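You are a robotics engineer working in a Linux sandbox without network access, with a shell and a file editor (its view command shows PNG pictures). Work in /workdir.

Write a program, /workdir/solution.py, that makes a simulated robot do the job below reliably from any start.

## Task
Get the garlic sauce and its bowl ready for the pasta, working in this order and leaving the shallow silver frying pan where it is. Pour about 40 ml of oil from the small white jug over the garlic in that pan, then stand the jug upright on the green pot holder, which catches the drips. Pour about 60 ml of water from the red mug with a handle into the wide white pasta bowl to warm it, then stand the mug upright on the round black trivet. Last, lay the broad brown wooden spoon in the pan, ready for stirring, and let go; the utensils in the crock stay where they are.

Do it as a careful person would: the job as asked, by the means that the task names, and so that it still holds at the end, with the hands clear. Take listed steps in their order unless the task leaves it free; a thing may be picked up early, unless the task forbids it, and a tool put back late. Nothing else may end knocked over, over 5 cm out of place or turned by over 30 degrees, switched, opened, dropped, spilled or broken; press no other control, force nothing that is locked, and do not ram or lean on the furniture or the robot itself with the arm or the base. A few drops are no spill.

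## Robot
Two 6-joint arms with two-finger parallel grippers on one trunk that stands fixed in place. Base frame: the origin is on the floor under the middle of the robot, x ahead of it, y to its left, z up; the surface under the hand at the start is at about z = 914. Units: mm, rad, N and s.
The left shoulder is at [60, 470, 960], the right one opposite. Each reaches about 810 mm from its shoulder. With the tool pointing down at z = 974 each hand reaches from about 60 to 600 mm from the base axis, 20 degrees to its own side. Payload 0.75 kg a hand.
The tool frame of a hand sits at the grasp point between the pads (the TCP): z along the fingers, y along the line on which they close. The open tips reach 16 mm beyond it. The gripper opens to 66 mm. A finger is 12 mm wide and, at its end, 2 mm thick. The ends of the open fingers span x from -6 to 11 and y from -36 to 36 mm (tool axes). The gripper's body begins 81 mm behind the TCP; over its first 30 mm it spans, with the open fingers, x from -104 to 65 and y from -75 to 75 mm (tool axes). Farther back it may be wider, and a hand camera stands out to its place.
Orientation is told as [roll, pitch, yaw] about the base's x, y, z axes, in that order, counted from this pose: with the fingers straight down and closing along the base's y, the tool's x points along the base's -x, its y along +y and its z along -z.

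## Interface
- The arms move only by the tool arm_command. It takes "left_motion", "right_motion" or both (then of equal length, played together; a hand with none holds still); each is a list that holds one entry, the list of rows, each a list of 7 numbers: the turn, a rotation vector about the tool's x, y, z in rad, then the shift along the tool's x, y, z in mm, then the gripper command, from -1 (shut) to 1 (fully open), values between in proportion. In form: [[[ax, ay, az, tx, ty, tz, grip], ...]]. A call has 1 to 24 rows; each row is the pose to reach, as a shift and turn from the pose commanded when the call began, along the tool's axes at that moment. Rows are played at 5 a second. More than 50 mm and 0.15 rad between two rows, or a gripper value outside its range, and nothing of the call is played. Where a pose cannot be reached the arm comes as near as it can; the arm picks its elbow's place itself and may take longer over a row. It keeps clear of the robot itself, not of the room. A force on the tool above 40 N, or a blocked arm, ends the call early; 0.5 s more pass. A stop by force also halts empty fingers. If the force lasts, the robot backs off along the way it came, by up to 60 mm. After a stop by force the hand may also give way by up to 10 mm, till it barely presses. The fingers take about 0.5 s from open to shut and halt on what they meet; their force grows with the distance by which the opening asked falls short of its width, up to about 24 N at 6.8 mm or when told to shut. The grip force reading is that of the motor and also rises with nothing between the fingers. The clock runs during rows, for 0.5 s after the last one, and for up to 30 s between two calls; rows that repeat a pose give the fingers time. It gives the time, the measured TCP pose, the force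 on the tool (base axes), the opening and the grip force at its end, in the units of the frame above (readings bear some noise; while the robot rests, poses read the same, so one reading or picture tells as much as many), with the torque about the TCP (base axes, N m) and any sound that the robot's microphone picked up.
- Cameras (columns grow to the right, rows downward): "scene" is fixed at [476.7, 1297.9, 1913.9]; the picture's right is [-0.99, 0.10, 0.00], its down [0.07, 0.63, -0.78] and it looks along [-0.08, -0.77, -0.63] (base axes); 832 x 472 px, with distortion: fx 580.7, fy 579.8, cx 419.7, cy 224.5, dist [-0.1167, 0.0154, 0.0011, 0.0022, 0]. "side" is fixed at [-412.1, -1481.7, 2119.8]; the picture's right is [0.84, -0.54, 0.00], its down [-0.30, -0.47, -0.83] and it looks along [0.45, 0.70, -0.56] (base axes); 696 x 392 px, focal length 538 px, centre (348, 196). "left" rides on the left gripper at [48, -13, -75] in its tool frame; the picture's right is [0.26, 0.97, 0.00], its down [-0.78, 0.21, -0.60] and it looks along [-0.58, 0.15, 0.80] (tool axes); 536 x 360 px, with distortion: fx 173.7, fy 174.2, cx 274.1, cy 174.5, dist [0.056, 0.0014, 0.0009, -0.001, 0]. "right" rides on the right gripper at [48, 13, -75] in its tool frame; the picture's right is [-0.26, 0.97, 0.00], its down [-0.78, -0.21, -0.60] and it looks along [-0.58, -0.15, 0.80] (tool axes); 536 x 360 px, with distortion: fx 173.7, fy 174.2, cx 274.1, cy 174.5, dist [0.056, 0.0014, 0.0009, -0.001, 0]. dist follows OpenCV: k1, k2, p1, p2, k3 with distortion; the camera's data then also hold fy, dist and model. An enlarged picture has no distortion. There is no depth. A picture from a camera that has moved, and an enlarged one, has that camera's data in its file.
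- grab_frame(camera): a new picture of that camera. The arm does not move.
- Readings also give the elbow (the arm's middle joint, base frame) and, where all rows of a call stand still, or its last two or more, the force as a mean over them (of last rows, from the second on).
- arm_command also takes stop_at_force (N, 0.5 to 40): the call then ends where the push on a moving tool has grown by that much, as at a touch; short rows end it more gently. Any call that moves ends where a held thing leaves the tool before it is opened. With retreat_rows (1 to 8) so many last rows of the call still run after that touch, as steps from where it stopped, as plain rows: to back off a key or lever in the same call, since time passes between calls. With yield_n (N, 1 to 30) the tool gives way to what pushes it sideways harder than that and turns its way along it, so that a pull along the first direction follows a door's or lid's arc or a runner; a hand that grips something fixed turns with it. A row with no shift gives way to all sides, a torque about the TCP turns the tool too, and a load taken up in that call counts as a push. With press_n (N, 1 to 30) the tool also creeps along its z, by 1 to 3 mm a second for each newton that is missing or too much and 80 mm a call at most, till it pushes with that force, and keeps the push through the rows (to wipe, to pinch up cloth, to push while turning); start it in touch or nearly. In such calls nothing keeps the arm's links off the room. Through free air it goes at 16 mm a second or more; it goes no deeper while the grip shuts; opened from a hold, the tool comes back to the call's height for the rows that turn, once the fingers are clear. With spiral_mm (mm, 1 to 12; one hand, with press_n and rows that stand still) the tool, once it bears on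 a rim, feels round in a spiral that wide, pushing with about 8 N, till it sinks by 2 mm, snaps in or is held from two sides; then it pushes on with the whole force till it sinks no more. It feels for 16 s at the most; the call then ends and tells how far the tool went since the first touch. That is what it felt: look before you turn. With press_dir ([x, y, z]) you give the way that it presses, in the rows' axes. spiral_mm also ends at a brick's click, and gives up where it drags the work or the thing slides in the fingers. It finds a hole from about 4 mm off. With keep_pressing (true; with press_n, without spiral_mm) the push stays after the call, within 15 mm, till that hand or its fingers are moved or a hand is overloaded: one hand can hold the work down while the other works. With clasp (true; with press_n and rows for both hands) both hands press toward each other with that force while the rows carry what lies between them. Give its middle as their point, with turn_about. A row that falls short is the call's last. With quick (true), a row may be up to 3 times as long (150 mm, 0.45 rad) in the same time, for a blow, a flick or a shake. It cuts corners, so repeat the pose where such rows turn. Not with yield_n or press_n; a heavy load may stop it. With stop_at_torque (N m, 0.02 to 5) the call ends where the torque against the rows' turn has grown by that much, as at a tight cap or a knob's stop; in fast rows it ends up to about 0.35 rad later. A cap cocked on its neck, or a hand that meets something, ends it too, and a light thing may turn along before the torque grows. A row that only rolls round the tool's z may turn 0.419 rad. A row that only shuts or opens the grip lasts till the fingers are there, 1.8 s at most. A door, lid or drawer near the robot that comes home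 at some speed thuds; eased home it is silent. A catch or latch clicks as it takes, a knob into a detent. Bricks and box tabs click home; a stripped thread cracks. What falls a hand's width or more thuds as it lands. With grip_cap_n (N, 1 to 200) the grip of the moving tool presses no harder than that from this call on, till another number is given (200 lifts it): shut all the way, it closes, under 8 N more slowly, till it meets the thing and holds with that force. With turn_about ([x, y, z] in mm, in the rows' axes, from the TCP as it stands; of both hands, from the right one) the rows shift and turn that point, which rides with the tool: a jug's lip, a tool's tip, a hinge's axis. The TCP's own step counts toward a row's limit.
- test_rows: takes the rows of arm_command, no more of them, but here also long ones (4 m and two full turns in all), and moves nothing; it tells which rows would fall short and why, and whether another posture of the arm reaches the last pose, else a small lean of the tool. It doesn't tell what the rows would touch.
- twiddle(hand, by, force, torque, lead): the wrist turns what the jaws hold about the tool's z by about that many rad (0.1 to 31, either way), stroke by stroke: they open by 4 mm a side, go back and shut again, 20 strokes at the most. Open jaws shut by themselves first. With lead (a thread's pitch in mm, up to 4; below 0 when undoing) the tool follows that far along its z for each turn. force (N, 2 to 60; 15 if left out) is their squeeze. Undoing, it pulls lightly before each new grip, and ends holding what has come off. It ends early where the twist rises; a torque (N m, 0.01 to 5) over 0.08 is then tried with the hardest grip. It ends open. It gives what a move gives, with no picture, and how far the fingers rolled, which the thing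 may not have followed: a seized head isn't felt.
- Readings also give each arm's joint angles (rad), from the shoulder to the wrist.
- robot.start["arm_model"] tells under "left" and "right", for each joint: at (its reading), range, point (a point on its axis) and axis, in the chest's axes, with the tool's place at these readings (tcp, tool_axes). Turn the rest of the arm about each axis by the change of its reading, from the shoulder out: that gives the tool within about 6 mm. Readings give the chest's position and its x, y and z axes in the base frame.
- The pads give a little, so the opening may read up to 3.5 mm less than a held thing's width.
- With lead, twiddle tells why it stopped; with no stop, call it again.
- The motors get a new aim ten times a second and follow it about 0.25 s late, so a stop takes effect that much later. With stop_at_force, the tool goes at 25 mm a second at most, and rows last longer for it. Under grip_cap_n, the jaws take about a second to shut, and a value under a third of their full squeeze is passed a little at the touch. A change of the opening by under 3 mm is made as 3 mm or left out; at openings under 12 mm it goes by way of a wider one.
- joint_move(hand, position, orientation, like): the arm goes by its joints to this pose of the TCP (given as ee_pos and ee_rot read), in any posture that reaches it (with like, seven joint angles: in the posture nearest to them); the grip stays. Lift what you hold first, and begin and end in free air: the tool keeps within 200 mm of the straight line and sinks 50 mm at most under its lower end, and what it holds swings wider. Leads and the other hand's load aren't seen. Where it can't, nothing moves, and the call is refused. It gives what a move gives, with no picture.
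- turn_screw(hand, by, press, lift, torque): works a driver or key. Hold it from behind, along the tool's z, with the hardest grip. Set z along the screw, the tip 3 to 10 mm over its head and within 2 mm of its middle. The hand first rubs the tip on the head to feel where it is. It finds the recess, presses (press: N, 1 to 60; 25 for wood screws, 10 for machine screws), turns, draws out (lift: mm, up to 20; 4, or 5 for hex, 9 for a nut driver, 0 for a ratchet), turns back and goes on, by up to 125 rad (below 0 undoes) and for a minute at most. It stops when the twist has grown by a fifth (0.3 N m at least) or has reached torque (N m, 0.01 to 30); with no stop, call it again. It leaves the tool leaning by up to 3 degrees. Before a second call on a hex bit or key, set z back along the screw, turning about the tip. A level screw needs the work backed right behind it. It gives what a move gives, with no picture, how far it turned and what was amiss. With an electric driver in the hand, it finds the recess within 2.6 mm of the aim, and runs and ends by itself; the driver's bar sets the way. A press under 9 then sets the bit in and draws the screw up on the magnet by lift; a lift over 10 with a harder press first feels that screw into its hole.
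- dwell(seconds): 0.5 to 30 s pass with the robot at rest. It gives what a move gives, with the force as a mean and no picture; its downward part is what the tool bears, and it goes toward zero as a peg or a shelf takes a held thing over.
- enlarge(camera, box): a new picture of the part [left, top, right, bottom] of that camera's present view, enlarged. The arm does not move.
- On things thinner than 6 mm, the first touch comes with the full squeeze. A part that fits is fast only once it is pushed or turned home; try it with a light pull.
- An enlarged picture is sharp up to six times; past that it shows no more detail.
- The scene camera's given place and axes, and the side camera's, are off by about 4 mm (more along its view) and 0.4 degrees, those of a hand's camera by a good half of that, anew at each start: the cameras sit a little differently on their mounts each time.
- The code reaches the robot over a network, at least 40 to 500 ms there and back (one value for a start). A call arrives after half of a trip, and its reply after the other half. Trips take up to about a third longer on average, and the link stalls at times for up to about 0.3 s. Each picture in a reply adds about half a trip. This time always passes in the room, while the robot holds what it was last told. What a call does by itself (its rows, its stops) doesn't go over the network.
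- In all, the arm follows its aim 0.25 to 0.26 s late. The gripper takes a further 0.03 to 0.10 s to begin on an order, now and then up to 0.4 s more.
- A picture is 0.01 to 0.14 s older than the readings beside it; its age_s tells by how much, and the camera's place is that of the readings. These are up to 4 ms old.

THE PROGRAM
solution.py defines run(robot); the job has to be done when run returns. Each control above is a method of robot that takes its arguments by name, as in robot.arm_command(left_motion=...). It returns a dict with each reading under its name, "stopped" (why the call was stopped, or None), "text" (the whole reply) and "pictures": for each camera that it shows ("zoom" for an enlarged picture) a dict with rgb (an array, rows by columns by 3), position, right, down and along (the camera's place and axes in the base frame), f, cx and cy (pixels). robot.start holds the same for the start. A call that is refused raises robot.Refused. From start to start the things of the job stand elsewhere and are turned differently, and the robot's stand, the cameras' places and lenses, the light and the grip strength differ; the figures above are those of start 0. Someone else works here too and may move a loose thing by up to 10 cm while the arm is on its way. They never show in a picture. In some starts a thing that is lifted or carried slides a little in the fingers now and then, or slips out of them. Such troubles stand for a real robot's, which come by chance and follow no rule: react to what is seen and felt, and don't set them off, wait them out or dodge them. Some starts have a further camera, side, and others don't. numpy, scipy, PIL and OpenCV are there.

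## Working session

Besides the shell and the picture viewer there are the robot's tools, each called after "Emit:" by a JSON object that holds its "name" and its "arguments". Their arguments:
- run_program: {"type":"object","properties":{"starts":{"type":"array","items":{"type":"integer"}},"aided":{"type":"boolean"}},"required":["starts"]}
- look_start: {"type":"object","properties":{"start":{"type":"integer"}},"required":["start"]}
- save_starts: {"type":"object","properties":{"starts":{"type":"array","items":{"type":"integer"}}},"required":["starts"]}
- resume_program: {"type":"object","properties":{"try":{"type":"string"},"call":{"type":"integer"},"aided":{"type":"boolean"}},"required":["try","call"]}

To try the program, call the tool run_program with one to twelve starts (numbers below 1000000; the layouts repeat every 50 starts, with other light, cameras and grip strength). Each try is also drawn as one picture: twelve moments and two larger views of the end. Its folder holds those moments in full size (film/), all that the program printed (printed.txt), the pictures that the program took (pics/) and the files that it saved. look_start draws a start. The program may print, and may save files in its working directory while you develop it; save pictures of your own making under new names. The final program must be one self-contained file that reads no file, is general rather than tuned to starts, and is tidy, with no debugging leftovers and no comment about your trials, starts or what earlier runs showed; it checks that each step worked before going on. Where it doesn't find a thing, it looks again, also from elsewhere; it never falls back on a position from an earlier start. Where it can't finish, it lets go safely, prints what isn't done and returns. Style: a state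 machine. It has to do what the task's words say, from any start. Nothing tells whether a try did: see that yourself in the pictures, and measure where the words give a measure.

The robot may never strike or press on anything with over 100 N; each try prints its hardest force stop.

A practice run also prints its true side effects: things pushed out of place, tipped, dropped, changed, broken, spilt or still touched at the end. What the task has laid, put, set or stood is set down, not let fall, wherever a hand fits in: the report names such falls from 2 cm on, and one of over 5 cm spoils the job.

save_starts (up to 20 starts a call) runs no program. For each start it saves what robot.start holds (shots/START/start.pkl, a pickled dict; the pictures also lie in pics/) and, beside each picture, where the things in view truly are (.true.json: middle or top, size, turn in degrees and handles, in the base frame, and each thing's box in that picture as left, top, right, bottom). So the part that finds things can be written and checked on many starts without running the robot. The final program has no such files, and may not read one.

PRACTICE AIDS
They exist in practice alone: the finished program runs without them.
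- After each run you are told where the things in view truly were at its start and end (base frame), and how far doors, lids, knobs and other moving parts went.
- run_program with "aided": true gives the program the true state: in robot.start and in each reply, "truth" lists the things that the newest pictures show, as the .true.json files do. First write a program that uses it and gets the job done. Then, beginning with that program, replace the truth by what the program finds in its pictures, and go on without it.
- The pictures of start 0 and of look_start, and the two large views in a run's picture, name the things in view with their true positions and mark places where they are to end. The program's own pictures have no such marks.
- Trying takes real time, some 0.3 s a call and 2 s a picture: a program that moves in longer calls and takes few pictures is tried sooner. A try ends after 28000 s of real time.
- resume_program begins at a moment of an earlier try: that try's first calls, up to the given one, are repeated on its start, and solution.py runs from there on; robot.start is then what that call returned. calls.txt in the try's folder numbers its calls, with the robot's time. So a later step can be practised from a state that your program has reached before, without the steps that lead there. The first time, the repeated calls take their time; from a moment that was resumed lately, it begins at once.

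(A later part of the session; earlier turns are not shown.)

```bash
cd /workdir; cat src/d_search.py src/e_arm.py
```

```text
# ---------------------------------------------------------------- finding things

def grid_around(centre, reach, step):
    axes = [np.arange(-r, r + 1e-6, step) for r in np.broadcast_to(reach, 2)]
    return np.insert(np.stack(np.meshgrid(*axes), -1).reshape(-1, 2), 2, 0, axis=1) + centre


def worktop(side):
    """The spots on the counter, the stove and the middle of the robot's plate that an arm can work at."""
    spots = np.vstack([grid_around([560, 0, COUNTER], (330, 900), 6), grid_around([60, 0, COUNTER], (108, 150), 6)])
    return spots[norm((spots - SHOULDER[side])[:, :2], axis=1) < 840]


def counter_colour(picture):
    """The colour of the free counter on the left; where that is out of view, the middling colour of the picture."""
    points = grid_around([560, 400, COUNTER], (200, 350), 20)
    points = points[picture.shows(points)]
    colours = picture.lookup(picture.colour, picture.project(points)) if len(points) > 100 else picture.colour[::4, ::4]
    return np.median(colours.reshape(-1, 3), axis=0)


def masked_mean(values, shown):
    return (values * shown).sum(-1) / (shown.sum(-1) + 0.1 * shown.shape[-1]) * 1.1


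def all_round(strength, shown, normals):
    """A mean of edge strengths that is high only if the edges show on all sides."""
    sectors = np.eye(8)[np.round(bearing(normals) / (np.pi / 4)).astype(int) % 8]
    means = ((strength * shown) @ sectors + 0.4) / (shown @ sectors + 2)
    return np.exp(np.log(means).mean(-1))


def match(picture, shape, spots, yaw, reference, slack):
    """How well colours and edges fit the shape if it stands on each of these neighbouring spots."""
    frame = pose(spin(Z, yaw), spots.mean(0))
    eye, steps = apply(inv(frame), picture.eye), (spots - frame[:3, 3])[:, None]

    def looks(pixels):
        return shape.looks(*np.moveaxis(picture.sample(picture.colour, pixels) - reference, -1, 0))

    points = apply(frame, shape.patch(eye)) + steps
    pixels = picture.project(points)
    scores = masked_mean(looks(pixels), picture.shows(points))
    likely = scores > 0.2
    if likely.any():
        outline = moved(shape.outline(eye), frame)
        points, normals = outline.points + steps[likely], picture.normals(outline)[1]
        pixels = picture.project(points)
        strength = picture.edge_strength(pixels, normals, outline.kinds, slack)
        if shape.stands_out:
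            strength *= 1 - 0.7 * looks(pixels + normals * 12 * picture.focal[0] / norm(eye))
        scores[likely] *= all_round(strength, picture.shows(points), normals)
    return scores * likely


def best_place(picture, shape, spots, reference):
    scores = np.array([match(picture, shape, spots, yaw, reference, 1) for yaw in shape.yaws])
    turn, spot = np.unravel_index(scores.argmax(), scores.shape)
    return scores.max(), pose(spin(Z, shape.yaws[turn]), spots[spot])


def likely_places(picture, shape, spots, reference):
    """The best few poses of a shape on or near the spots, each with its score."""
    tiles = np.unique(spots // 250, axis=0, return_inverse=True)[1].ravel()
    scores = np.zeros(len(spots))
    for tile in range(tiles.max() + 1):
        scores[tiles == tile] = match(picture, shape, spots[tiles == tile], 0.0, reference, 2)
    found = []
    while len(found) < 6 and scores.max() > 0.02:
        seed = spots[scores.argmax()]
        scores[norm(spots - seed, axis=1) < 50] = 0
        found.append(best_place(picture, shape, grid_around(seed, shape.reach / 5, 2.5), reference))
    return sorted(found, key=lambda item: -item[0])


def blade_match(picture, colours, utensil, frames):
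    """How well a map of the blade's colours fills the blade in each pose, and no more than that."""
    inside, outside = (masked_mean(picture.lookup(colours, picture.project(points)), picture.shows(points))
                       for points in (apply(frames, ring[ring[:, 0] > 80]) for ring in map(utensil.grown, (-10, 12))))
    return inside * (1 - outside)


def likely_lies(picture, colours, utensil, spots):
    """The best few poses of a utensil with its blade over one of the spots, level or with its handle propped up."""
    def score(frames):
        points = apply(frames, utensil.hull[::2])
        pixels = picture.project(points)
        along = picture.project(apply(frames, (utensil.hull + utensil.tangents)[::2])) - pixels
        edges = picture.edge_strength(pixels, along[..., ::-1] * [1, -1], ANY, 2)
        return blade_match(picture, colours, utensil, frames) * masked_mean(edges, picture.shows(points))

    spots = spots[picture.shows(spots) & (picture.lookup(colours, picture.project(spots)) > 0.4)]
    if not len(spots):
        return []
    turns = (spin(Z, around(120))[:, None] @ spin(Y, [0, 0.18])).reshape(-1, 1, 3, 3)
    frames, found = pose(turns, spots) @ pose(position=-utensil.blade), []
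    scores = np.array([score(row) for row in frames])
    while len(found) < 4 and scores.max() > 0.08:
        turn, spot = np.unravel_index(scores.argmax(), scores.shape)
        found.append(frames[turn, spot])
        note("lie", scores.max())
        scores[(turns[:, 0, :, 0] @ turns[turn, 0, :, 0] > 0.97)[:, None] & (norm(spots - spots[spot], axis=1) < 50)] = 0
    return found


def fit_utensil(picture, utensil, guesses, doubt):
    """Fit a utensil that lies about as in one of the guesses."""
    def fitted(start, size):
        turns = np.column_stack([start[:3, :3].T * [[0.012], [0.005], [0.005]], np.zeros((3, 3))])
        return fit_shape(picture, utensil, start, size * np.vstack([turns, np.eye(6)[3:]]))

    best = max((fitted(guess, doubt) for guess in guesses), key=lambda fit: fit.support)
    return fitted(best.pose, 3)


def recognise(picture, vessel, guess, tilt, shift):
    """Fit a standing vessel whose handle may point anywhere."""
    body = fit_shape(picture, vessel.plain, guess, np.diag([tilt, tilt, 1e-3, shift, shift, 3 + shift * tilt * 10])).pose
    turns = body @ pose(spin(Z, around(72)))
    scores = []
    for turn in turns:
        outline = visible_outline(picture, vessel, turn)
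        scores.append((picture.edge_strength(*picture.normals(outline), outline.kinds, 4) - 0.15).sum())
    return fit_shape(picture, vessel, turns[np.argmax(scores)], np.diag([tilt, tilt, 0.08, 2, 2, 2]))


def slips(thing, frame, tool):
    """The ways in which a pinched thing may have moved in the fingers, as modes for a fit."""
    up, across, lever = frame[:3, 2], tool[:3, 1], apply(frame, thing.middle) - apply(tool, 7 * Z)
    along = np.cross(up, across)
    hinges = [np.r_[axis, np.cross(axis, lever)] for axis in (0.04 * across, 0.045 * along, 0.12 * up)]
    return np.array(hinges + [np.r_[0.08 * up, 0, 0, 0]] + [np.r_[0, 0, 0, step] for step in (3 * up, 1.5 * across, 1.5 * along)])


def fit_in_hand(picture, thing, guess, tool):
    """Fit a pinched thing, which may have slid along the fingers or swung far round the line between the pads."""
    fits, inward = [], np.sign(apply(inv(tool) @ guess, thing.middle)[1])
    for slide, swing in sorted(product((0, 12, 24), (0, 0.17, -0.17, 0.35, -0.35, 0.55, -0.55)), key=lambda g: g[0] / 50 + abs(g[1])):
        start = turned(shifted(guess, slide * tool[:3, 2]), tool[:3, :3] @ (slide / 120 * inward, swing, 0), apply(tool, 7 * Z))
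        fits.append(fit_shape(picture, thing, start, slips(thing, start, tool)))
        if fits[-1].support > (0.42 if slide or swing else 0.35):
            break
    best = max(fits, key=lambda fit: fit.support - 0.1 * norm(difference(guess, fit.pose)[:3])).pose
    return fit_shape(picture, thing, best, slips(thing, best, tool) / 2)


VOLUMES = np.arange(5, 200, 0.5)


def filling_scores(picture, vessel, frame):
    """For each of VOLUMES, how clearly the picture shows the edge that so much liquid would draw on the inner wall."""
    wall, up = vessel.inner_wall(np.arange(vessel.floor + 2, vessel.height - 4, 0.4)[:, None], around(120)), frame[2, :3]
    shown = vessel.open_to(wall[::5], apply(inv(frame), picture.eye)) & picture.shows(apply(frame, wall[::5]))
    shown = np.repeat(shown, 5, 0)[:len(wall)]
    if not shown.any():
        return 0 * VOLUMES
    facing = np.cross(np.gradient(wall, axis=1), np.gradient(wall, axis=0))[shown]
    level = np.cross(up, facing)
    pixels, normals = picture.normals(moved(outline_of(wall[shown], level, unit(np.cross(facing, level))), frame))

    def step(way):
        taps = [np.sign(k) * picture.sample(picture.colour, (pixels + k * way + j * way[:, ::-1] * [1, -1])[None])[0]
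                for k in (-3, -1.5, 1.5, 3) for j in (-3, 0, 3)]
        return 2 * np.mean(taps, axis=0)

    across, along = step(normals), step(normals[:, ::-1] * [1, -1])
    size = norm(across, axis=1)
    strength = np.clip((size - 1.5 * norm(along, axis=1)) / (size + 0.06), 0, 1) * vessel.wet(*across.T)
    nearness = np.maximum(1 - abs(VOLUMES[:, None] - vessel.volumes(up, wall[shown] @ up)) / 2, 0)
    return nearness @ strength / (nearness.sum(1) + 15)


def read_filling(scores, expected, doubt):
    """The volume that each picture's scores show near the one that they agree on; NaN where a picture shows none."""
    blur = np.exp(-0.5 * ((VOLUMES[:, None] - VOLUMES) / 4) ** 2)
    agreed = np.mean([(blur * row).max(1) for row in scores], axis=0) * np.exp(-0.1 * ((VOLUMES - expected) / doubt) ** 2)
    near = np.array(scores) * np.exp(-0.5 * ((VOLUMES - VOLUMES[agreed.argmax()]) / 10) ** 2)
    return np.where(near.max(1) > 0.17, VOLUMES[near.argmax(1)], np.nan)


# ---------------------------------------------------------------- arms

class Link:
    """The robot and its newest readings."""

    def __init__(self, robot):
        self.robot, self.readings = robot, robot.start

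    def move(self, control, **arguments):
        self.readings = getattr(self.robot, control)(**arguments)
        return self.readings.get("stopped") or ("fell short" if "hand out of reach" in self.readings["text"] else None)

    def picture(self, camera, box=None):
        reply = self.robot.grab_frame(camera=camera) if box is None else self.robot.enlarge(camera=camera, box=box)
        return Picture(reply["pictures"][camera if box is None else "zoom"])


def box_around(picture, points, margin):
    pixels = picture.project(points)
    corners = np.clip([pixels.min(0) - margin, pixels.max(0) + margin], [[0, 0], [20, 20]], [picture.size - 20, picture.size])
    return corners.astype(int).ravel().tolist()


Load = namedtuple("Load", "thing in_tool firm")


class Arm:
    """One arm, commanded in true poses. The joints read wrong by constant offsets, which it learns from pictures."""
    ERROR_SPREAD = np.r_[[0.05] * 6, [0.008] * 3, [3.0] * 3, [4.0] * 3]    # joints, tool turn, tool shift, base shift

    def __init__(self, link, side):
        self.link, self.side, self.grip, self.load = link, side, 1.0, None
        self.errors, self.sightings, self.line_views = np.zeros(15), [], []
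        self.view = Picture(link.readings["pictures"][side])
        self.command = self.read_pose
        self.mount = inv(self.read_pose) @ self.view.pose
        self.pinches = cache(lambda thing: rim_pinches(thing, self.mount[:3, 3]) if isinstance(thing, Vessel) else edge_pinches(thing))

    @property
    def read_pose(self):
        angles, position = (self.link.readings[f"{self.side}_ee_{key}"] for key in ("rot", "pos"))
        return pose(Rotation.from_euler("xyz", angles).as_matrix() @ DOWN, position)

    @property
    def joints(self):
        coarse = np.delete(np.array(self.link.readings[f"{self.side}_joint angles"], float), 2)
        fine = inverse_kinematics(self.side, self.read_pose, np.zeros(6))[0]
        return fine if abs(fine - coarse).max() < 0.03 else coarse

    @property
    def gap(self):
        return self.link.readings[f"{self.side}_finger_gap"]

    @property
    def tool(self):
        return self.tool_at(self.joints)

    @property
    def carried(self):
        """The pose of what the hand holds."""
        return self.tool @ self.load.in_tool

    def tool_at(self, joints, errors=None):
        errors = self.errors if errors is None else errors
        tool = forward_kinematics(self.side, joints + errors[..., :6])[0] @ pose(rot(errors[..., 6:9]), errors[..., 9:12])
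        return shifted(tool, errors[..., 12:])

    def joints_for(self, tools):
        ideal = shifted(tools, -self.errors[12:]) @ inv(pose(rot(self.errors[6:9]), self.errors[9:12]))
        return inverse_kinematics(self.side, ideal, self.errors[:6])

    def load_clouds(self):
        return [apply(self.carried, 1.2 * (self.load.thing.skin - self.load.thing.middle) + self.load.thing.middle)] if self.load else []

    def clouds(self):
        """Clouds of points whose hulls cover the arm and what it holds."""
        ball = unit(np.array([corner for corner in product((-1, 0, 1), repeat=3) if any(corner)]))
        (shoulder, elbow, wrist), tool = forward_kinematics(self.side, self.joints)[1], self.tool
        links = [np.vstack([shoulder + 90 * ball, elbow + 70 * ball]), np.vstack([elbow + 60 * ball, wrist + 50 * ball])]
        return links + [apply(tool, centre) + (radius + 11) * ball for *centre, radius in HAND_BALLS] + self.load_clouds()

    # learning the errors

    def sight(self, picture, seen, known, doubt):
        """Learn from a frame that lies at `known` and showed at `seen` in this picture."""
        self.sightings.append((self.joints, self.mount @ inv(picture.pose) @ seen, known, np.asarray(doubt, float)))
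        self.fit_errors()

    def sight_lines(self, picture):
        lines, lengths = straight_lines(picture)
        self.line_views.append((self.joints, lines, line_spread(lengths)))

    def sight_fingertips(self, pictures):
        """Correct the camera's place on the hand. The brightest of several pictures shows the dark fingers alone."""
        merged = Picture(self.link.robot.start["pictures"][self.side])
        merged.rgb, merged.pose = np.max([picture.rgb for picture in pictures], axis=0), self.mount
        fit = fit_shape(merged, Fingertips, np.eye(4), 2.5 * np.eye(6)[3:])
        note("fingertips", fit.support, fit.pose[:3, 3], (inv(fit.pose) @ self.mount)[:3, 3])
        if fit.support > 0.35:
            self.mount = inv(fit.pose) @ self.mount

    def search_errors(self):
        """Find the offsets that make the room's edges run along its three directions in all views."""
        random = np.random.default_rng(0)
        trials = random.normal(size=(4000, 15)) * self.ERROR_SPREAD
        for blur in (0.04, 0.025, 0.015, 0.01, 0.005):
            score = -1.5 * ((trials / self.ERROR_SPREAD) ** 2).sum(1)
            for joints, lines, spread in self.line_views:
                misses = line_errors(lines, (self.tool_at(joints, trials) @ self.mount)[:, :3, :3])
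                score += (np.exp(-0.5 * misses ** 2 / (spread ** 2 + blur ** 2)) / np.sqrt(spread / 0.02)).sum(1)
            best = trials[np.argsort(-score)[:30]]
            trials = np.vstack([best, np.repeat(best, 30, 0) + random.normal(size=(900, 15)) * self.ERROR_SPREAD * blur * 10])
        self.errors = np.r_[best[0, :9], np.zeros(6)]
        self.fit_errors()

    def fit_errors(self):
        def residuals(scaled):
            errors = scaled * self.ERROR_SPREAD
            parts = [scaled]
            for joints, lines, spread in self.line_views:
                tool = self.tool_at(joints, errors)
                misses = line_errors(lines, (tool @ self.mount)[:3, :3]) / spread
                parts += [0.4 * misses / np.sqrt(1 + misses ** 2 / 2), (tool - self.tool_at(joints, 0 * errors))[:3, 3] / 20]
            for joints, in_tool, known, doubt in self.sightings:
                misses = difference(self.tool_at(joints, errors) @ in_tool, known) / doubt
                parts.append(misses / np.sqrt(1 + (misses ** 2).sum() / 25))
            return np.concatenate(parts)

        self.errors = least_squares(residuals, self.errors / self.ERROR_SPREAD, max_nfev=25).x * self.ERROR_SPREAD

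    # pictures

    def picture(self, points=None):
        """A picture from the hand at its true pose; with points, an enlarged one around them."""
        tool, gap = self.tool, self.gap
        self.view.pose = tool @ self.mount
        picture = self.link.picture(self.side, None if points is None else box_around(self.view, points, 14))
        picture.pose = self.view.pose
        picture.hidden = lambda p: behind_fingers(apply(inv(tool), p), self.mount[:3, 3], gap)
        return picture

    def overview(self):
        """A picture from the hand for finding things beyond the fingers and their load."""
        picture = self.picture()
        fingers = [[(x, side * (self.gap / 2 + y), z) for z, width, *faces in FINGER for x in (-width, width) for y in faces]
                   for side in (1, -1)]
        picture.cover([apply(self.tool, finger) for finger in fingers] + self.load_clouds())
        picture.closer = self.picture
        return picture

    # motion

    def swing(self, joints, halvings=3):
        """Go by the joints to a posture, through free air. A long or refused swing is made in halves."""
        start, stopped = self.joints, "the way is too long"
        if abs(joints - start)[0] < 1.3 or not halvings:
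            goal = forward_kinematics(self.side, joints)[0]
            angles = Rotation.from_matrix(goal[:3, :3] @ DOWN).as_euler("xyz")
            try:
                stopped = self.link.move("joint_move", hand=self.side, position=goal[:3, 3].tolist(),
                                         orientation=angles.tolist(), like=np.insert(joints, 2, 0).tolist())
                self.command, halvings = self.read_pose if stopped else goal, 0
            except self.link.robot.Refused as refusal:
                stopped = str(refusal)
        if halvings:
            self.swing((start + joints) / 2, halvings - 1)
            self.swing(joints, halvings - 1)
        elif stopped:
            raise Trouble(f"the {self.side} arm did not get through: {stopped}")

    def play(self, commands):
        """Play commanded poses as rows, to their end."""
        rows, last = [], self.command
        for command in commands:
            rows += list(between(last, command, 48, 0.145))
            last = command
        for first in range(0, len(rows), 24):
            steps = inv(self.command) @ np.array(rows[first:first + 24])
            motion = np.column_stack([rotvec(steps[:, :3, :3]), steps[:, :3, 3], np.full(len(steps), self.grip)])
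            stopped = self.link.move("arm_command", **{f"{self.side}_motion": [motion.tolist()]})
            self.command = self.read_pose if stopped else self.command @ steps[-1]
            if stopped:
                raise Trouble(f"the {self.side} arm {stopped}")

    def friction(self, joints):
        """How far the aim has to lead each joint to move it one way and the other: most where it lifts the arm."""
        length, loaded = lever(self.side, joints), isinstance(self.load and self.load.thing, Vessel)
        weight = np.array([0, length / 900, 0.2, 0, 0, 0]) * loaded
        raising = 1.0 if loaded and length > LONGEST_LEVER + 10 else 0.55 + 0.0054 * length
        return (np.radians([-0.2, -raising, -0.85, -0.2, -0.35, -0.15] - weight),
                np.radians([0.2, 0.1, 0.15, 0.2, 0.25, 0.15] - weight))

    def follow(self, tools, extra=0.0):
        """Lead the tool through true poses, one a row."""
        path, slack = self.joints_for(np.asarray(tools))
        steps = np.diff(np.vstack([self.joints, path]), axis=0)
        if slack.min() < -0.06 or abs(steps).max() > 1.0:
            raise Trouble(f"the way is out of the {self.side} arm's reach")
        lead, aims = wrap(inverse_kinematics(self.side, self.command, np.zeros(6))[0] - self.joints), []
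        for joints, step in zip(path, steps):
            lead = np.clip(lead + 8 * step, *self.friction(joints))
            aims.append(np.clip(joints + lead + extra, JOINT_MIN, JOINT_MAX))
        self.play(forward_kinematics(self.side, np.array(aims))[0])

    def bear(self, tools, rad):
        """Lead the tool through true poses, but higher where the arm is stretched, by steps of so many rad.

        Shoulder and elbow then never turn against each other there, which would read as a force and stop the arm.
        """
        tools, way = np.concatenate([self.tool[None], tools]), []
        path = self.joints_for(tools)[0]
        for stretched, rows in groupby(range(len(path)), lambda row: path[row, 2] < 1.0):
            rows = list(rows)
            part = tools[rows]
            if stretched and len(rows) > 1:
                corner = path[rows, 1:3].min(0) - 0.02
                up, down = (np.linspace(end, corner, int(max(end - corner) / rad) + 2) for end in path[[rows[0], rows[-1]], 1:3])
                rows, pairs = rows[:1] * len(up) + rows + rows[-1:] * len(down), np.vstack([up, [corner] * len(rows), down[::-1]])
                postures = np.array([path[rows], np.column_stack([path[rows, 0], pairs, path[rows, 3:]])]) + self.errors[:6]
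                higher = shifted(tools[rows], np.diff(forward_kinematics(self.side, postures)[1][..., 2, :], axis=0)[0])
                joints, slack = self.joints_for(higher)
                part = higher if slack.min() > 0.02 and abs(joints - path[rows]).max() < 1 else part
            way += list(part)
        self.follow(way[1:])

    def go(self, tools, mm=25, rad=0.1):
        """Straight moves through true poses."""
        way = [self.tool]
        for tool in np.reshape(tools, (-1, 4, 4)):
            way += list(between(way[-1], tool, mm, rad))
        self.follow(way[1:])

    def settle(self, tool, mm=2.0, rad=0.012):
        """Make up for what the soft joints still miss, until the tool rests at the pose."""
        extra = np.zeros(6)
        for _ in range(3):
            miss = difference(self.tool, tool)
            if norm(miss[3:]) < mm and norm(miss[:3]) < rad:
                break
            extra = extra + np.clip(0.6 * (self.joints_for(tool)[0] - self.joints), -0.01, 0.01)
            self.follow([tool] * 2, extra)

    def set_grip(self, opening, rows=3):
        self.grip = float(np.clip(opening / 33 - 1, -1, 1))
        self.play([self.command] * rows)
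```

```bash
cd /workdir; cat src/f_plan.py src/g_kitchen.py
```

```text
# ---------------------------------------------------------------- planning

# Balls (x, y, z, radius) that cover the hand, in tool axes. The first six are the fingers.
HAND_BALLS = np.array([(0, s * y, z, r) for y, z, r in ((16, 6, 11), (22, -22, 18), (28, -52, 26)) for s in (1, -1)]
                      + [(x, s * y, -95, r) for x, y, r in ((14, 61, 22), (-14, 61, 22), (0, 22, 31)) for s in (1, -1)]
                      + [(-93, 0, -122, 37), (-55, 0, -112, 30), (54, 0, -95, 27), (0, 0, -135, 40), (0, 0, -175, 40),
                         (0, 0, -215, 45)], float)
PAD = pose(position=-3.2 * X)    # the TCP, seen from the middle of the pads
# A block is an upright slab with round ends: x0, y0, x1, y1, radius, bottom, top.
# Always there are the worktop, the robot's plate and its camera pole.
FIXED = [(1200, -2000, 1200, 2000, 1000, 0, COUNTER), (0, -2000, 0, 2000, 400, 0, PLATE), (-204, 0, -204, 0, 50, 0, 2000)]
# What stands around the work, measured from the pan's middle: the pots on the back burners, their handles,
# the free burner, the spoon rest, and the things along the wall.
BACKGROUND = np.array([(250, 6, 250, 6, 110, 0, 1042), (222, -435, 222, -435, 104, 0, 1128), (93, -477, 93, -393, 10, 1030, 1048),
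                       (186, 99, 149, 180, 22, 0, 1044), (183, -84, 142, -243, 14, 1005, 1045), (0, -435, 0, -435, 125, 0, 945),
                       (234, -245, 234, -245, 70, 0, 945), (245, 245, 245, 245, 45, 0, 962), (380, 200, 380, 1000, 110, 0, 1110)], float)
PAN_HANDLE = np.array([(-60, -115, -147, -277, 16, 0, 1024)], float)
Pinches = namedtuple("Pinches", "grasps costs sights")
Pour = namedtuple("Pour", "lip heading spot rise pull first")
Leg = namedtuple("Leg", "planner grasp pour place")
Stands = namedtuple("Stands", "frames costs")
NOWHERE = Stands(np.zeros((0, 4, 4)), np.zeros(0))


def blocks_at(blocks, place):
    return list(blocks + np.r_[place[:2, 3], place[:2, 3], 0, 0, 0])


def blocks_of(shape, place, hollow):
    """The blocks that a thing takes up. The pan counts as full to the rim unless it is to be hollow."""
    x, y, z = place[:3, 3]
    if isinstance(shape, Utensil):
        ends = apply(place, [130 * X, -145 * X])
        return [(*ends[:, :2].ravel(), 30, 0, ends[:, 2].max() + 15)]
    blocks = [(x, y, x, y, shape.reach, 0, z + shape.height + 3)]
    if isinstance(shape, Vessel):
        blocks.append((x, y, *apply(place, 68 * X)[:2], 9, 0, z + shape.height - 7))
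    if shape is PAN and hollow:
        rim = apply(place, polar(shape.reach - 6, around(10)))[:, :2]
        blocks = [(*a, *b, 6, 0, z + shape.height) for a, b in zip(rim, np.roll(rim, 1, 0))] + [(x, y, x, y, shape.reach, 0, z + shape.floor)]
    return blocks + (blocks_at(PAN_HANDLE, place) if shape is PAN else [])


def ball_clearance(centres, radii, blocks):
    """The least free distance of each set of balls from the blocks."""
    start, span = blocks[:, :2], blocks[:, 2:4] - blocks[:, :2]
    offset = centres[..., None, :2] - start
    along = np.clip((offset * span).sum(-1) / ((span ** 2).sum(-1) + 1e-9), 0, 1)
    aside = norm(offset - along[..., None] * span, axis=-1) - blocks[:, 4]
    above = np.maximum(blocks[:, 5] - centres[..., 2:], centres[..., 2:] - blocks[:, 6])
    distance = np.where((aside > 0) & (above > 0), np.hypot(aside, above), np.maximum(aside, above))
    return (distance.min(-1) - radii).min(-1)


def arm_clearance(side, joints, tools, blocks, balls=HAND_BALLS):
    elbow, wrist = np.moveaxis(forward_kinematics(side, joints)[1][..., 1:, None, :], -3, 0)
    forearm = elbow + np.array([[0.3], [0.55], [0.8]]) * (wrist - elbow)
    hand = apply(tools.reshape(-1, 4, 4), balls[:, :3]).reshape(tools.shape[:-2] + (-1, 3))
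    own_body = norm((hand - SHOULDER[side])[..., :2], axis=-1).min(-1) - 130
    return np.minimum(own_body, ball_clearance(np.concatenate([hand, forearm], -2), np.r_[balls[:, 3], [42] * 3], blocks))


def load_clearance(thing, frames, blocks):
    return ball_clearance(apply(frames.reshape(-1, 4, 4), thing.skin), 7, blocks).reshape(frames.shape[:-2])


def rim_pinch(vessel, azimuth, lean, flip):
    """The tool's pose, in the vessel's axes, with one finger inside the wall and one outside."""
    depth, radius = np.interp(abs(lean), (0, 0.75, 0.9), (35, 23.5, 18)), vessel.profile(vessel.height - 10) - vessel.wall / 2 - 1
    sunk = depth - 16 * np.cos(lean) - 6 * abs(np.sin(lean))
    tool = pose(spin(X, lean) @ spin(Z, np.pi / 2) @ DOWN @ spin(Z, np.pi * flip), [radius, 0, vessel.height - sunk]) @ PAD
    slant = (vessel.profile(vessel.height) - vessel.profile(vessel.height - depth - 5)) / depth
    return pose(spin(Z, azimuth)) @ turned(tool, min(1.5 * slant, 0) * Y, apply(tool, 7 * Z))


def lips_for(vessel, grasp, eye):
    """The places on the rim to pour over with this grasp, and their costs.

    They lie across from the pinch, or the weight would twist the vessel in the fingers, and in view of the hand's camera.
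    """
    away = bearing(grasp[:3, 3]) + np.pi
    lips = np.pi + np.linspace(-0.5, 0.5, 7) if vessel.spout else away + np.linspace(-0.25, 0.25, 3)
    points = vessel.inner_wall(np.arange(25, 65, 10)[:, None, None], lips[:, None] + np.linspace(-1.5, 1.5, 13))
    view = (vessel.open_to(points, apply(grasp, eye)) & ~behind_fingers(apply(inv(grasp), points), eye, 5)).mean((0, 2))
    twist = abs(wrap(lips - away))
    usable = (view > 0.05) & (abs(wrap(lips)) > 0.9) & (twist < 0.7) & (np.pi - tilt_of(grasp) < vessel.most_lean + 0.12)
    return lips[usable], (12 * ramp(view, 0.35, 0.1) ** 1.5 + 3 * twist)[usable]


def rim_pinches(vessel, eye):
    """All usable pinches, each with its cost and the further cost of pouring with it."""
    finger = np.array([(s * (6 + (16 - z) / 4), y, z) for s in (-1, 0, 1) for y in (-22, -12, -2, 2, 12, 22) for z in (16, 6, -4, -16)])
    pinches = []
    for lean in np.linspace(-0.9, 0.9, 13):
        for flip in (0, 1):
            for azimuth in around(24):
                grasp = rim_pinch(vessel, azimuth, lean, flip)
                beside_handle = norm(apply(grasp, finger)[:, None] - vessel.handle, axis=-1).min() > 12
                seen_from_above = apply(grasp, eye)[2] > vessel.height + 24
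                if beside_handle and seen_from_above and (not vessel.spout or abs(azimuth) < 1.9):
                    cost = 3 * max(abs(lean) - 0.3, 0) + 15 * max(abs(lean) - vessel.most_lean, 0) + 0.6 * abs(azimuth) * bool(vessel.spout)
                    pinches.append((grasp, cost, lips_for(vessel, grasp, eye)[1].min(initial=np.inf)))
    return Pinches(*map(np.array, zip(*pinches)))


def edge_pinches(utensil):
    """Pinches from edge to edge, from either face. A pinch that leans across lets the utensil roll in the fingers."""
    pinches = []
    for face, flip, across, along in product((0, np.pi), (0, np.pi), (0, 0.07, -0.07, 0.13, -0.13, 0.2, -0.2, 0.33, -0.33), np.linspace(-0.45, 0.45, 7)):
        grasp = utensil.hold @ pose(spin(X, face + across) @ spin(Y, along) @ DOWN @ spin(Z, flip))
        pinches.append((grasp @ pose(position=(27 * abs(across) - 7) * Z) @ PAD, 500 * across ** 2 + abs(along), 0.0))
    return Pinches(*map(np.array, zip(*pinches)))


def homeward(side, position):
    return unit((SHOULDER[side] - position) * [1, 1, 0])


def hover(tools, height=45):
    """The poses from which the fingers slide along their length to these."""
    return shifted(tools, -tools[..., :3, 2] * height / np.maximum(-tools[..., 2:3, 2], 0.6))


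def level(thing, frame):
    return upright(frame) if isinstance(thing, Vessel) else frame


def tilted(vessel, pour, tilt):
    """The vessel's pose at a tilt: from the first tilt on, its lip is over the spot and all of it above the spot."""
    lip, heading, spot, rise, pull, first = (np.asarray(part) for part in pour)
    rotation = spin(Z, heading) @ spin(Y, tilt) @ spin(Z, -lip)
    heights = np.linspace(0, vessel.height, 11)
    edge = vessel.radius(vessel.height, lip)
    drop = (np.multiply.outer(np.cos(tilt), vessel.height - heights)
            + np.asarray(np.sin(tilt))[..., None] * (vessel.profile(heights) - edge[..., None])).max(-1)
    position = spot + np.maximum(drop, rise)[..., None] * Z + ramp(tilt, first, 0.0)[..., None] * pull
    return pose(rotation, position - (rotation @ polar(edge, lip, vessel.height)[..., None])[..., 0])


def tilting(vessel, pour, tool, in_tool, tilt, speed):
    """The tool's poses, one a row, that lead from this one along the pour's path to a tilt, and rest there."""
    now = tilt_of(tool @ in_tool)
    return tilted(vessel, pour, np.r_[np.linspace(now, tilt, int(abs(tilt - now) / speed) + 2)[1:], [tilt] * 3]) @ inv(in_tool)


class Planner:
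    """Finds poses and ways for one arm and one thing among the others. `care` scales the margins that it demands."""

    def __init__(self, arm, thing, blocks, care):
        self.arm, self.thing, self.blocks, self.care = arm, thing, blocks, care
        self.balls = HAND_BALLS if isinstance(thing, Vessel) else HAND_BALLS[6:]    # fingers have to go in beside a flat thing

    def margin(self, tools, frames=None, stride=0.7, pouring=False):
        """For each row of tool poses, with the thing's poses: 1 where all is roomy, below 0 where the row can't be passed through."""
        joints, slack = self.arm.joints_for(tools)
        slack = np.minimum(slack, joints[..., 2] - (0.85 if pouring else 0.68) - 0.07 * self.care)    # a straight elbow reads false forces
        if pouring:
            slack = np.minimum(slack, (LONGEST_LEVER + 5 - lever(self.arm.side, joints)) / 60)
        steady = abs(np.diff(joints, axis=-2)).max((-1, -2), initial=0) < stride
        margin = np.array(np.where(steady, np.minimum((slack.min(-1) - 0.08 * self.care) / 0.3, 1), -1))
        open_rows = margin > 0
        if open_rows.any():
            free = arm_clearance(self.arm.side, joints[open_rows], tools[open_rows], self.blocks, self.balls).min(-1)
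            if frames is not None:
                free = np.minimum(free, load_clearance(self.thing, frames[open_rows], self.blocks).min(-1, initial=99) + 4)
            margin[open_rows] = np.minimum(margin[open_rows], (free - 8 - 6 * self.care) / 15)
        return margin

    def holds(self, grasps, frames):
        """What it costs to take or leave the thing with each grasp at each of these poses."""
        costs = []
        for grasp in grasps:
            tools = frames @ grasp
            margin = self.margin(np.stack([hover(tools), tools], 1))
            costs.append(np.where(margin > 0, 1.5 * (1 - margin), np.inf))
        return np.array(costs)

    def pours(self, grasp, target, place, tilts):
        """Ways to pour into the target with this grasp over this range of tilts, with their costs, the best first."""
        vessel = self.thing
        (lips, sights), home = lips_for(vessel, grasp, self.arm.mount[:3, 3]), homeward(self.arm.side, place[:3, 3])
        if not len(lips):
            return []
        k, heading, aside, rise = (a.reshape(-1, 1) for a in np.meshgrid(range(len(lips)), around(30), target.aims, [20, 50, 80]))
        spot = apply(place, (target.height + 20) * Z) + aside[..., None] * home + polar(target.lead, heading)
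        options = Pour(lips[k], heading, spot, rise, 0 * spot, tilts[0] + 0 * heading)
        cost = (aside / 40 + rise / 50 + sights[k])[:, 0]
        frames = tilted(vessel, options, np.array(tilts))
        margin = self.margin(frames @ grasp, frames, stride=2.5, pouring=True)
        best = np.repeat([k for k in np.argsort(cost - 1.5 * margin) if margin[k] > 0][:30], 4)
        if not len(best):
            return []
        pull = np.resize([0, 70, 140, 210], len(best))
        options = Pour(*(part[best] for part in options))._replace(pull=pull[:, None, None] * home)
        frames = tilted(vessel, options, np.linspace(0, tilts[1], 13))
        margin = self.margin(frames @ grasp, frames, stride=0.45, pouring=True)
        cost = cost[best] + pull / 300 + 1.5 * (1 - margin)
        return [(cost[k], Pour(*(part[k, 0] for part in options))) for k in np.argsort(cost) if margin[k] > 0]

    def route(self, grasp, start, end):
        """Poses that carry the thing from start to end, over or round the things between. A vessel is levelled first."""
        def raised(frame, height, pull):
            rise = max(height - frame[2, 3], 0)
            pull *= ramp(rise + max(frame[2, 3] - COUNTER - 40, 0), 0, 40)
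            return shifted(level(self.thing, frame), rise * Z + pull * homeward(self.arm.side, frame[:3, 3]))

        turn = difference(start, end)[2]
        for height in COUNTER + np.array([0, 130] if apart(start, end) < 30 else [130, 160, 90, 50, 185]):
            for leave, arrive, bow in ((0, 0, 0), (50, 0, 0), (0, 50, 0), (60, 60, 0), (130, 30, 0), (30, 130, 0), (130, 70, 0),
                                       (130, 130, 0), (40, 40, 90), (40, 40, -90)):
                first, last = raised(start, height, leave), raised(end, height, arrive)
                span = (last - first)[:3, 3]
                for angle in (turn, turn - 2 * np.pi * np.sign(turn)):
                    middle = nudged(first, np.r_[angle / 2 * Z, span / 2 + bow * unit(np.cross(Z, span))])
                    corners = [start, first, middle, last, end]
                    frames = np.concatenate([between(a, b, 14, 0.07) for a, b in zip(corners, corners[1:])])
                    if isinstance(self.thing, Vessel):    # at both ends it is bound to be near to what it rests on
                        free = shifted(frames, np.outer(np.maximum(COUNTER + 40 - frames[:, 2, 3], 0), Z))
                    else:
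                        free = frames[np.minimum(*(norm((frames - rest)[:, :3, 3], axis=1) for rest in (start, end))) > 58]
                    if self.margin((frames[min(2, len(frames) - 1):] @ grasp)[None], free[None], stride=0.35)[0] > 0:
                        return frames
        return None

    def slide(self, tool, place):
        """The steps of the straight, free way over the counter that brings the pinched thing nearest to the shoulder."""
        side = self.arm.side
        steps = polar(np.arange(0, 111, 2.5), bearing(homeward(side, place[:3, 3])) + np.linspace(-0.9, 0.9, 7)[:, None])
        tools = shifted(tool, steps)
        free = np.minimum(load_clearance(self.thing, shifted(place, steps), self.blocks[1:]) - 25,
                          arm_clearance(side, self.arm.joints_for(tools)[0], tools, self.blocks) - 8)
        reached = np.minimum.accumulate(free, axis=1) >= min(free[0, 0] - 1, 0)
        best = np.where(reached, norm(place[:3, 3] + steps - SHOULDER[side], axis=-1), np.inf).min(1).argmin()
        return steps[best, reached[best]]

    def linked(self, grasp, start, pours, stands):
        """The cheapest of the pours and of the stands that routes join up: the cost and the leg."""
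        costs = stands.costs + self.holds([grasp], stands.frames)[0]
        for pour_cost, pour in pours[:9:3]:
            middle = start if pour is None else tilted(self.thing, pour, 0.0)
            if pour is None or self.route(grasp, start, middle) is not None:
                turns = abs(wrap(bearing(stands.frames[:, :3, 0]) - bearing(middle[:3, 0])))
                for k in np.argsort(costs + 0.15 * turns)[:4]:
                    if costs[k] < np.inf and self.route(grasp, middle, stands.frames[k]) is not None:
                        return pour_cost + costs[k], Leg(self, grasp, pour, stands.frames[k])
        return np.inf, None


def standing(vessel, spots, costs, blocks):
    """The poses in which the vessel has room on the spots, and their costs."""
    frames = pose(spin(Z, around(24)), spots[:, None]).reshape(-1, 4, 4)
    room = load_clearance(vessel, shifted(frames, 30 * Z), blocks) > 14
    return Stands(frames[room], np.repeat(costs, 24)[room])


def lying(utensil, pan, place, blocks):
    """The poses in which the utensil has room with its tip on the pan's floor and its handle on the rim; flat is best."""
    tip, half_length, half_thickness = 80, utensil.hull[:, 0].max(), 4
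    slope = np.arctan2(pan.height - pan.floor, pan.reach + tip)
    rolls = np.radians(np.add.outer([0, 180], [0, 15, -15, 30, -30, 50, -50, 70, -70])).ravel()
    lies = pose(spin(Y, slope), tip * X) @ pose(spin(X, rolls), -half_length * X)
    lies = shifted(lies, np.outer(pan.floor + half_thickness - apply(lies, utensil.hull)[..., 2].min(1), Z))
    frames = (place @ pose(spin(Z, around(24)))[:, None] @ lies).reshape(-1, 4, 4)
    roomy = load_clearance(utensil, frames, blocks) > 12
    return Stands(frames[roomy], np.tile(8 * np.sin(rolls) ** 2, 24)[roomy])


def next_leg(planners, start, goals, rests, pouring, held):
    """The first leg of the cheapest way to take the thing, pour from it if that is still to do, and leave it on a goal.

    A leg is all that one grasp does. Between legs the thing stands on one of the rests.
    `held` is the grasp with which the first planner's hand holds it already, if it does.
    """
    frames = np.concatenate([goals.frames, rests.frames])
    sets = [(planner, planner.arm.pinches(planner.thing)) for planner in planners if held is None or len(rests.frames)]
    if held is not None:
        sets.insert(0, (planners[0], Pinches(held[None], np.zeros(1), np.zeros(1))))
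    owners = [planner for planner, pinches in sets for _ in pinches.costs]
    grasps, costs, sights = (np.concatenate(parts) for parts in zip(*(pinches for _, pinches in sets)))
    holds = np.vstack([planner.holds(pinches.grasps, np.concatenate([start[None], frames])) for planner, pinches in sets])
    takes, holds = holds[:, 0] + costs if held is None else np.r_[0, costs[1:] + np.inf], holds[:, 1:]
    pause = np.r_[goals.costs + 9, rests.costs + 5]
    ends = np.r_[goals.costs, rests.costs + np.inf]
    ends = np.minimum(ends, pause + (holds + (costs + (holds + ends).min(1, initial=np.inf))[:, None]).min(0))
    finishes = (holds + ends).min(1, initial=np.inf)
    arrivals = (takes[:, None] + holds).min(0) + pause
    detours = (holds + arrivals).min(1, initial=np.inf) + costs if pouring else np.inf + costs
    bounds = np.minimum(takes, detours) + finishes
    sights = sights if pouring else 0 * costs
    least, best = np.inf, None
    for g in np.argsort(bounds + sights):
        if bounds[g] + sights[g] + 1.5 * bool(pouring) >= least:
            break
        onward = pause + holds[g] + costs[g] + finishes[g]
        taker = g if takes[g] <= detours[g] else (takes[:, None] + holds + onward).min(1).argmin()
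        if takes[taker] == np.inf:
            continue
        pours = owners[g].pours(grasps[g], *pouring) if pouring else [(0, None)]
        if not pours or bounds[g] + pours[0][0] >= least:
            continue
        if takes[g] <= detours[g]:
            cost, leg = owners[g].linked(grasps[g], start, pours, Stands(frames, takes[g] + ends))
        else:
            cost, leg = owners[taker].linked(grasps[taker], start, [(pours[0][0], None)], Stands(frames, takes[taker] + onward))
            takes[taker] += 0 if leg else np.inf
        if cost < least:
            least, best = cost, leg
    return least, best


# ---------------------------------------------------------------- the kitchen

class Kitchen:
    """Where the things are, and the fixed cameras that find them."""

    def __init__(self, link, arms):
        self.link, self.arms = link, arms
        self.cameras = [name for name in ("scene", "side") if name in link.robot.start["pictures"]]
        self.places, self.turns, self.stove = {}, {}, None

    def blocks(self, *left_out):
        things = [block for shape, place in self.places.items() if shape not in left_out
                  for block in blocks_of(shape, place, SPOON in left_out)]
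        return np.array(FIXED + things + ([] if self.stove is None else blocks_at(BACKGROUND, self.stove)))

    def on_surface(self, spots):
        """The spots, each at the height of the robot's plate, of the counter or of the mat that lies there."""
        spots = spots * [1, 1, 0] + np.where(spots[:, :1] < 200, PLATE, COUNTER) * Z
        for mat in (HOLDER, TRIVET):
            if mat in self.places:
                spots[apart(pose(position=spots), self.places[mat]) < mat.reach, 2] = COUNTER + mat.floor
        return spots

    def goals(self, thing, dish, side):
        """The poses in which the thing may be left on or in the dish.

        A vessel may stand a little off the middle: nearer to the arm, or out of the way of a hand that has to reach far.
        """
        place = self.places[dish]
        if isinstance(thing, Utensil):
            return lying(thing, dish, place, np.array(self.blocks(thing, dish).tolist() + blocks_at(PAN_HANDLE, place)))
        steps = polar(np.array([0, 18, 35, 35, 35]), bearing(homeward(side, place[:3, 3])) + np.array([0, 0, 0, 1.3, -1.3]))
        frames, costs = standing(thing, apply(place, dish.floor * Z) + steps, norm(steps, axis=1) / 15, self.blocks(thing))
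        for later in (self.places[shape][:3, 3] for shape in (MUG, TRIVET) if thing is JUG):
            lane = np.r_[later[:2], (later + 220 * homeward(side, later))[:2], 0, 0, 2000]
            crowding = ramp(load_clearance(thing, frames, lane[None]), 60, -20) ** 2
            costs = costs + 20 * crowding * ramp(norm((later - SHOULDER[side])[:2]), 680, 720)
        return Stands(frames, costs)

    def rests(self, thing):
        """The poses on the robot's plate, where both arms reach a vessel."""
        return standing(thing, np.array([(95, 0, PLATE)]), [0], self.blocks(thing)) if isinstance(thing, Vessel) else NOWHERE

    def picture(self, camera, box=None):
        """A picture from a fixed camera, set straight, with the arms and their loads masked out."""
        picture = self.link.picture(camera, box)
        clouds = [cloud for arm in self.arms.values() for cloud in arm.clouds()]
        if camera not in self.turns:
            picture.cover(clouds)
            self.turns[camera] = fixed_camera_turn(picture)
        picture.pose = nudged(picture.pose, np.r_[self.turns[camera], 0, 0, 0])
        picture.cover(clouds)
        picture.closer = lambda points: self.picture(camera, box_around(picture, points, 4))
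        return picture

    def views(self):
        return [self.picture(camera) for camera in self.cameras]

    @staticmethod
    def rate(shape, views, seed, reach):
        """How well each view shows the shape near the seed, and its pose there."""
        spots = grid_around(seed[:3, 3], reach, 2.5)
        scores, places = map(np.array, zip(*(best_place(view, shape.plain, spots, counter_colour(view)) for view in views)))
        return scores, pose(places[scores.argmax(), :3, :3], np.average(places[:, :3, 3], 0, scores ** 2 + 1e-9))

    def candidates(self, shape, views, spots):
        """Places where the shape may stand, the likeliest first: the score of each view, and the pose."""
        seeds = [item for view in views for item in likely_places(view, shape.plain, spots, counter_colour(view))]
        found = []
        for _, seed in sorted(seeds, key=lambda item: -item[0])[:8]:
            if all(apart(seed, place) > 35 for _, place in found):
                found.append(self.rate(shape, views, seed, 25))
        return sorted(found, key=lambda item: -item[0].sum())

    def find_dish(self, dish, views, spots):
        scores, place = (self.candidates(dish, views, spots) or [(np.zeros(1), None)])[0]
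        note("dish", dish.name, scores, place is not None and place[:3, 3])
        return place if scores.max() > 0.1 else None

    def find_vessel(self, vessel, views, spots):
        for _, guess in self.candidates(vessel, views, self.on_surface(spots))[:5]:
            fits = [recognise(view.closer(apply(guess, vessel.hull)), vessel, guess, 0.005, 12)
                    for view in views if view.shows(apply(guess, vessel.middle))]
            fit = max(fits, key=lambda fit: fit.support, default=Fit(guess, 0.0))
            note("examine", vessel.name, guess[:3, 3], fit.support, fit.pose[:3, 3], np.degrees(bearing(fit.pose[:3, 0])))
            if fit.support > vessel.least_support:
                return upright(fit.pose, self.on_surface(fit.pose[None, :3, 3])[0, 2])
        return None

    @staticmethod
    def find_utensil(utensil, views, spots):
        """Only the hand's camera, the first view, shows it well enough."""
        view = views[0]
        colours = utensil.looks(*np.moveaxis(view.colour - counter_colour(view), -1, 0))
        for guess in likely_lies(view, colours, utensil, spots + 25 * Z):
            picture = view.closer(apply(guess, utensil.grown(40)))
            variants = product((0, np.pi), (0, -0.4, 0.4), (0, -30, 30))
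            fit = fit_utensil(picture, utensil, [guess @ pose(spin(X, face + roll), slide * X) for face, roll, slide in variants], 10)
            note("examine", utensil.name, guess[:3, 3], fit.support, blade_match(view, colours, utensil, fit.pose), fit.pose[:3, 3], fit.pose[:3, 2], picture=picture, shape=utensil, frame=fit.pose)
            if fit.support > utensil.least_support and blade_match(view, colours, utensil, fit.pose) > 0.3:
                return fit.pose
        return None

    def find(self, shape, views, spots):
        """Note where the shape is, if it shows on or near one of the spots."""
        finder = {Vessel: self.find_vessel, Utensil: self.find_utensil}.get(type(shape), self.find_dish)
        place = finder(shape, views, spots)
        if place is not None:
            self.places[shape] = place
            if shape is PAN and self.stove is None:
                self.stove = place
        return place is not None

    def has_moved(self, shape, views):
        """Whether the thing shows clearly better somewhere near than where it was; if so, note its new place."""
        old = self.places[shape]
        spots, there = grid_around(old[:3, 3], 120, 6), self.rate(shape, views, old, 12.5)[0].sum()
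        for scores, place in self.candidates(shape, views, spots)[:1]:
            note("moved?", shape.name, there, scores, (place - old)[:2, 3])
            if apart(place, old) > 18 and scores.sum() > 1.3 * there + 0.05:
                return self.find(shape, views, spots) and apart(self.places[shape], old) > 18
        return False
```

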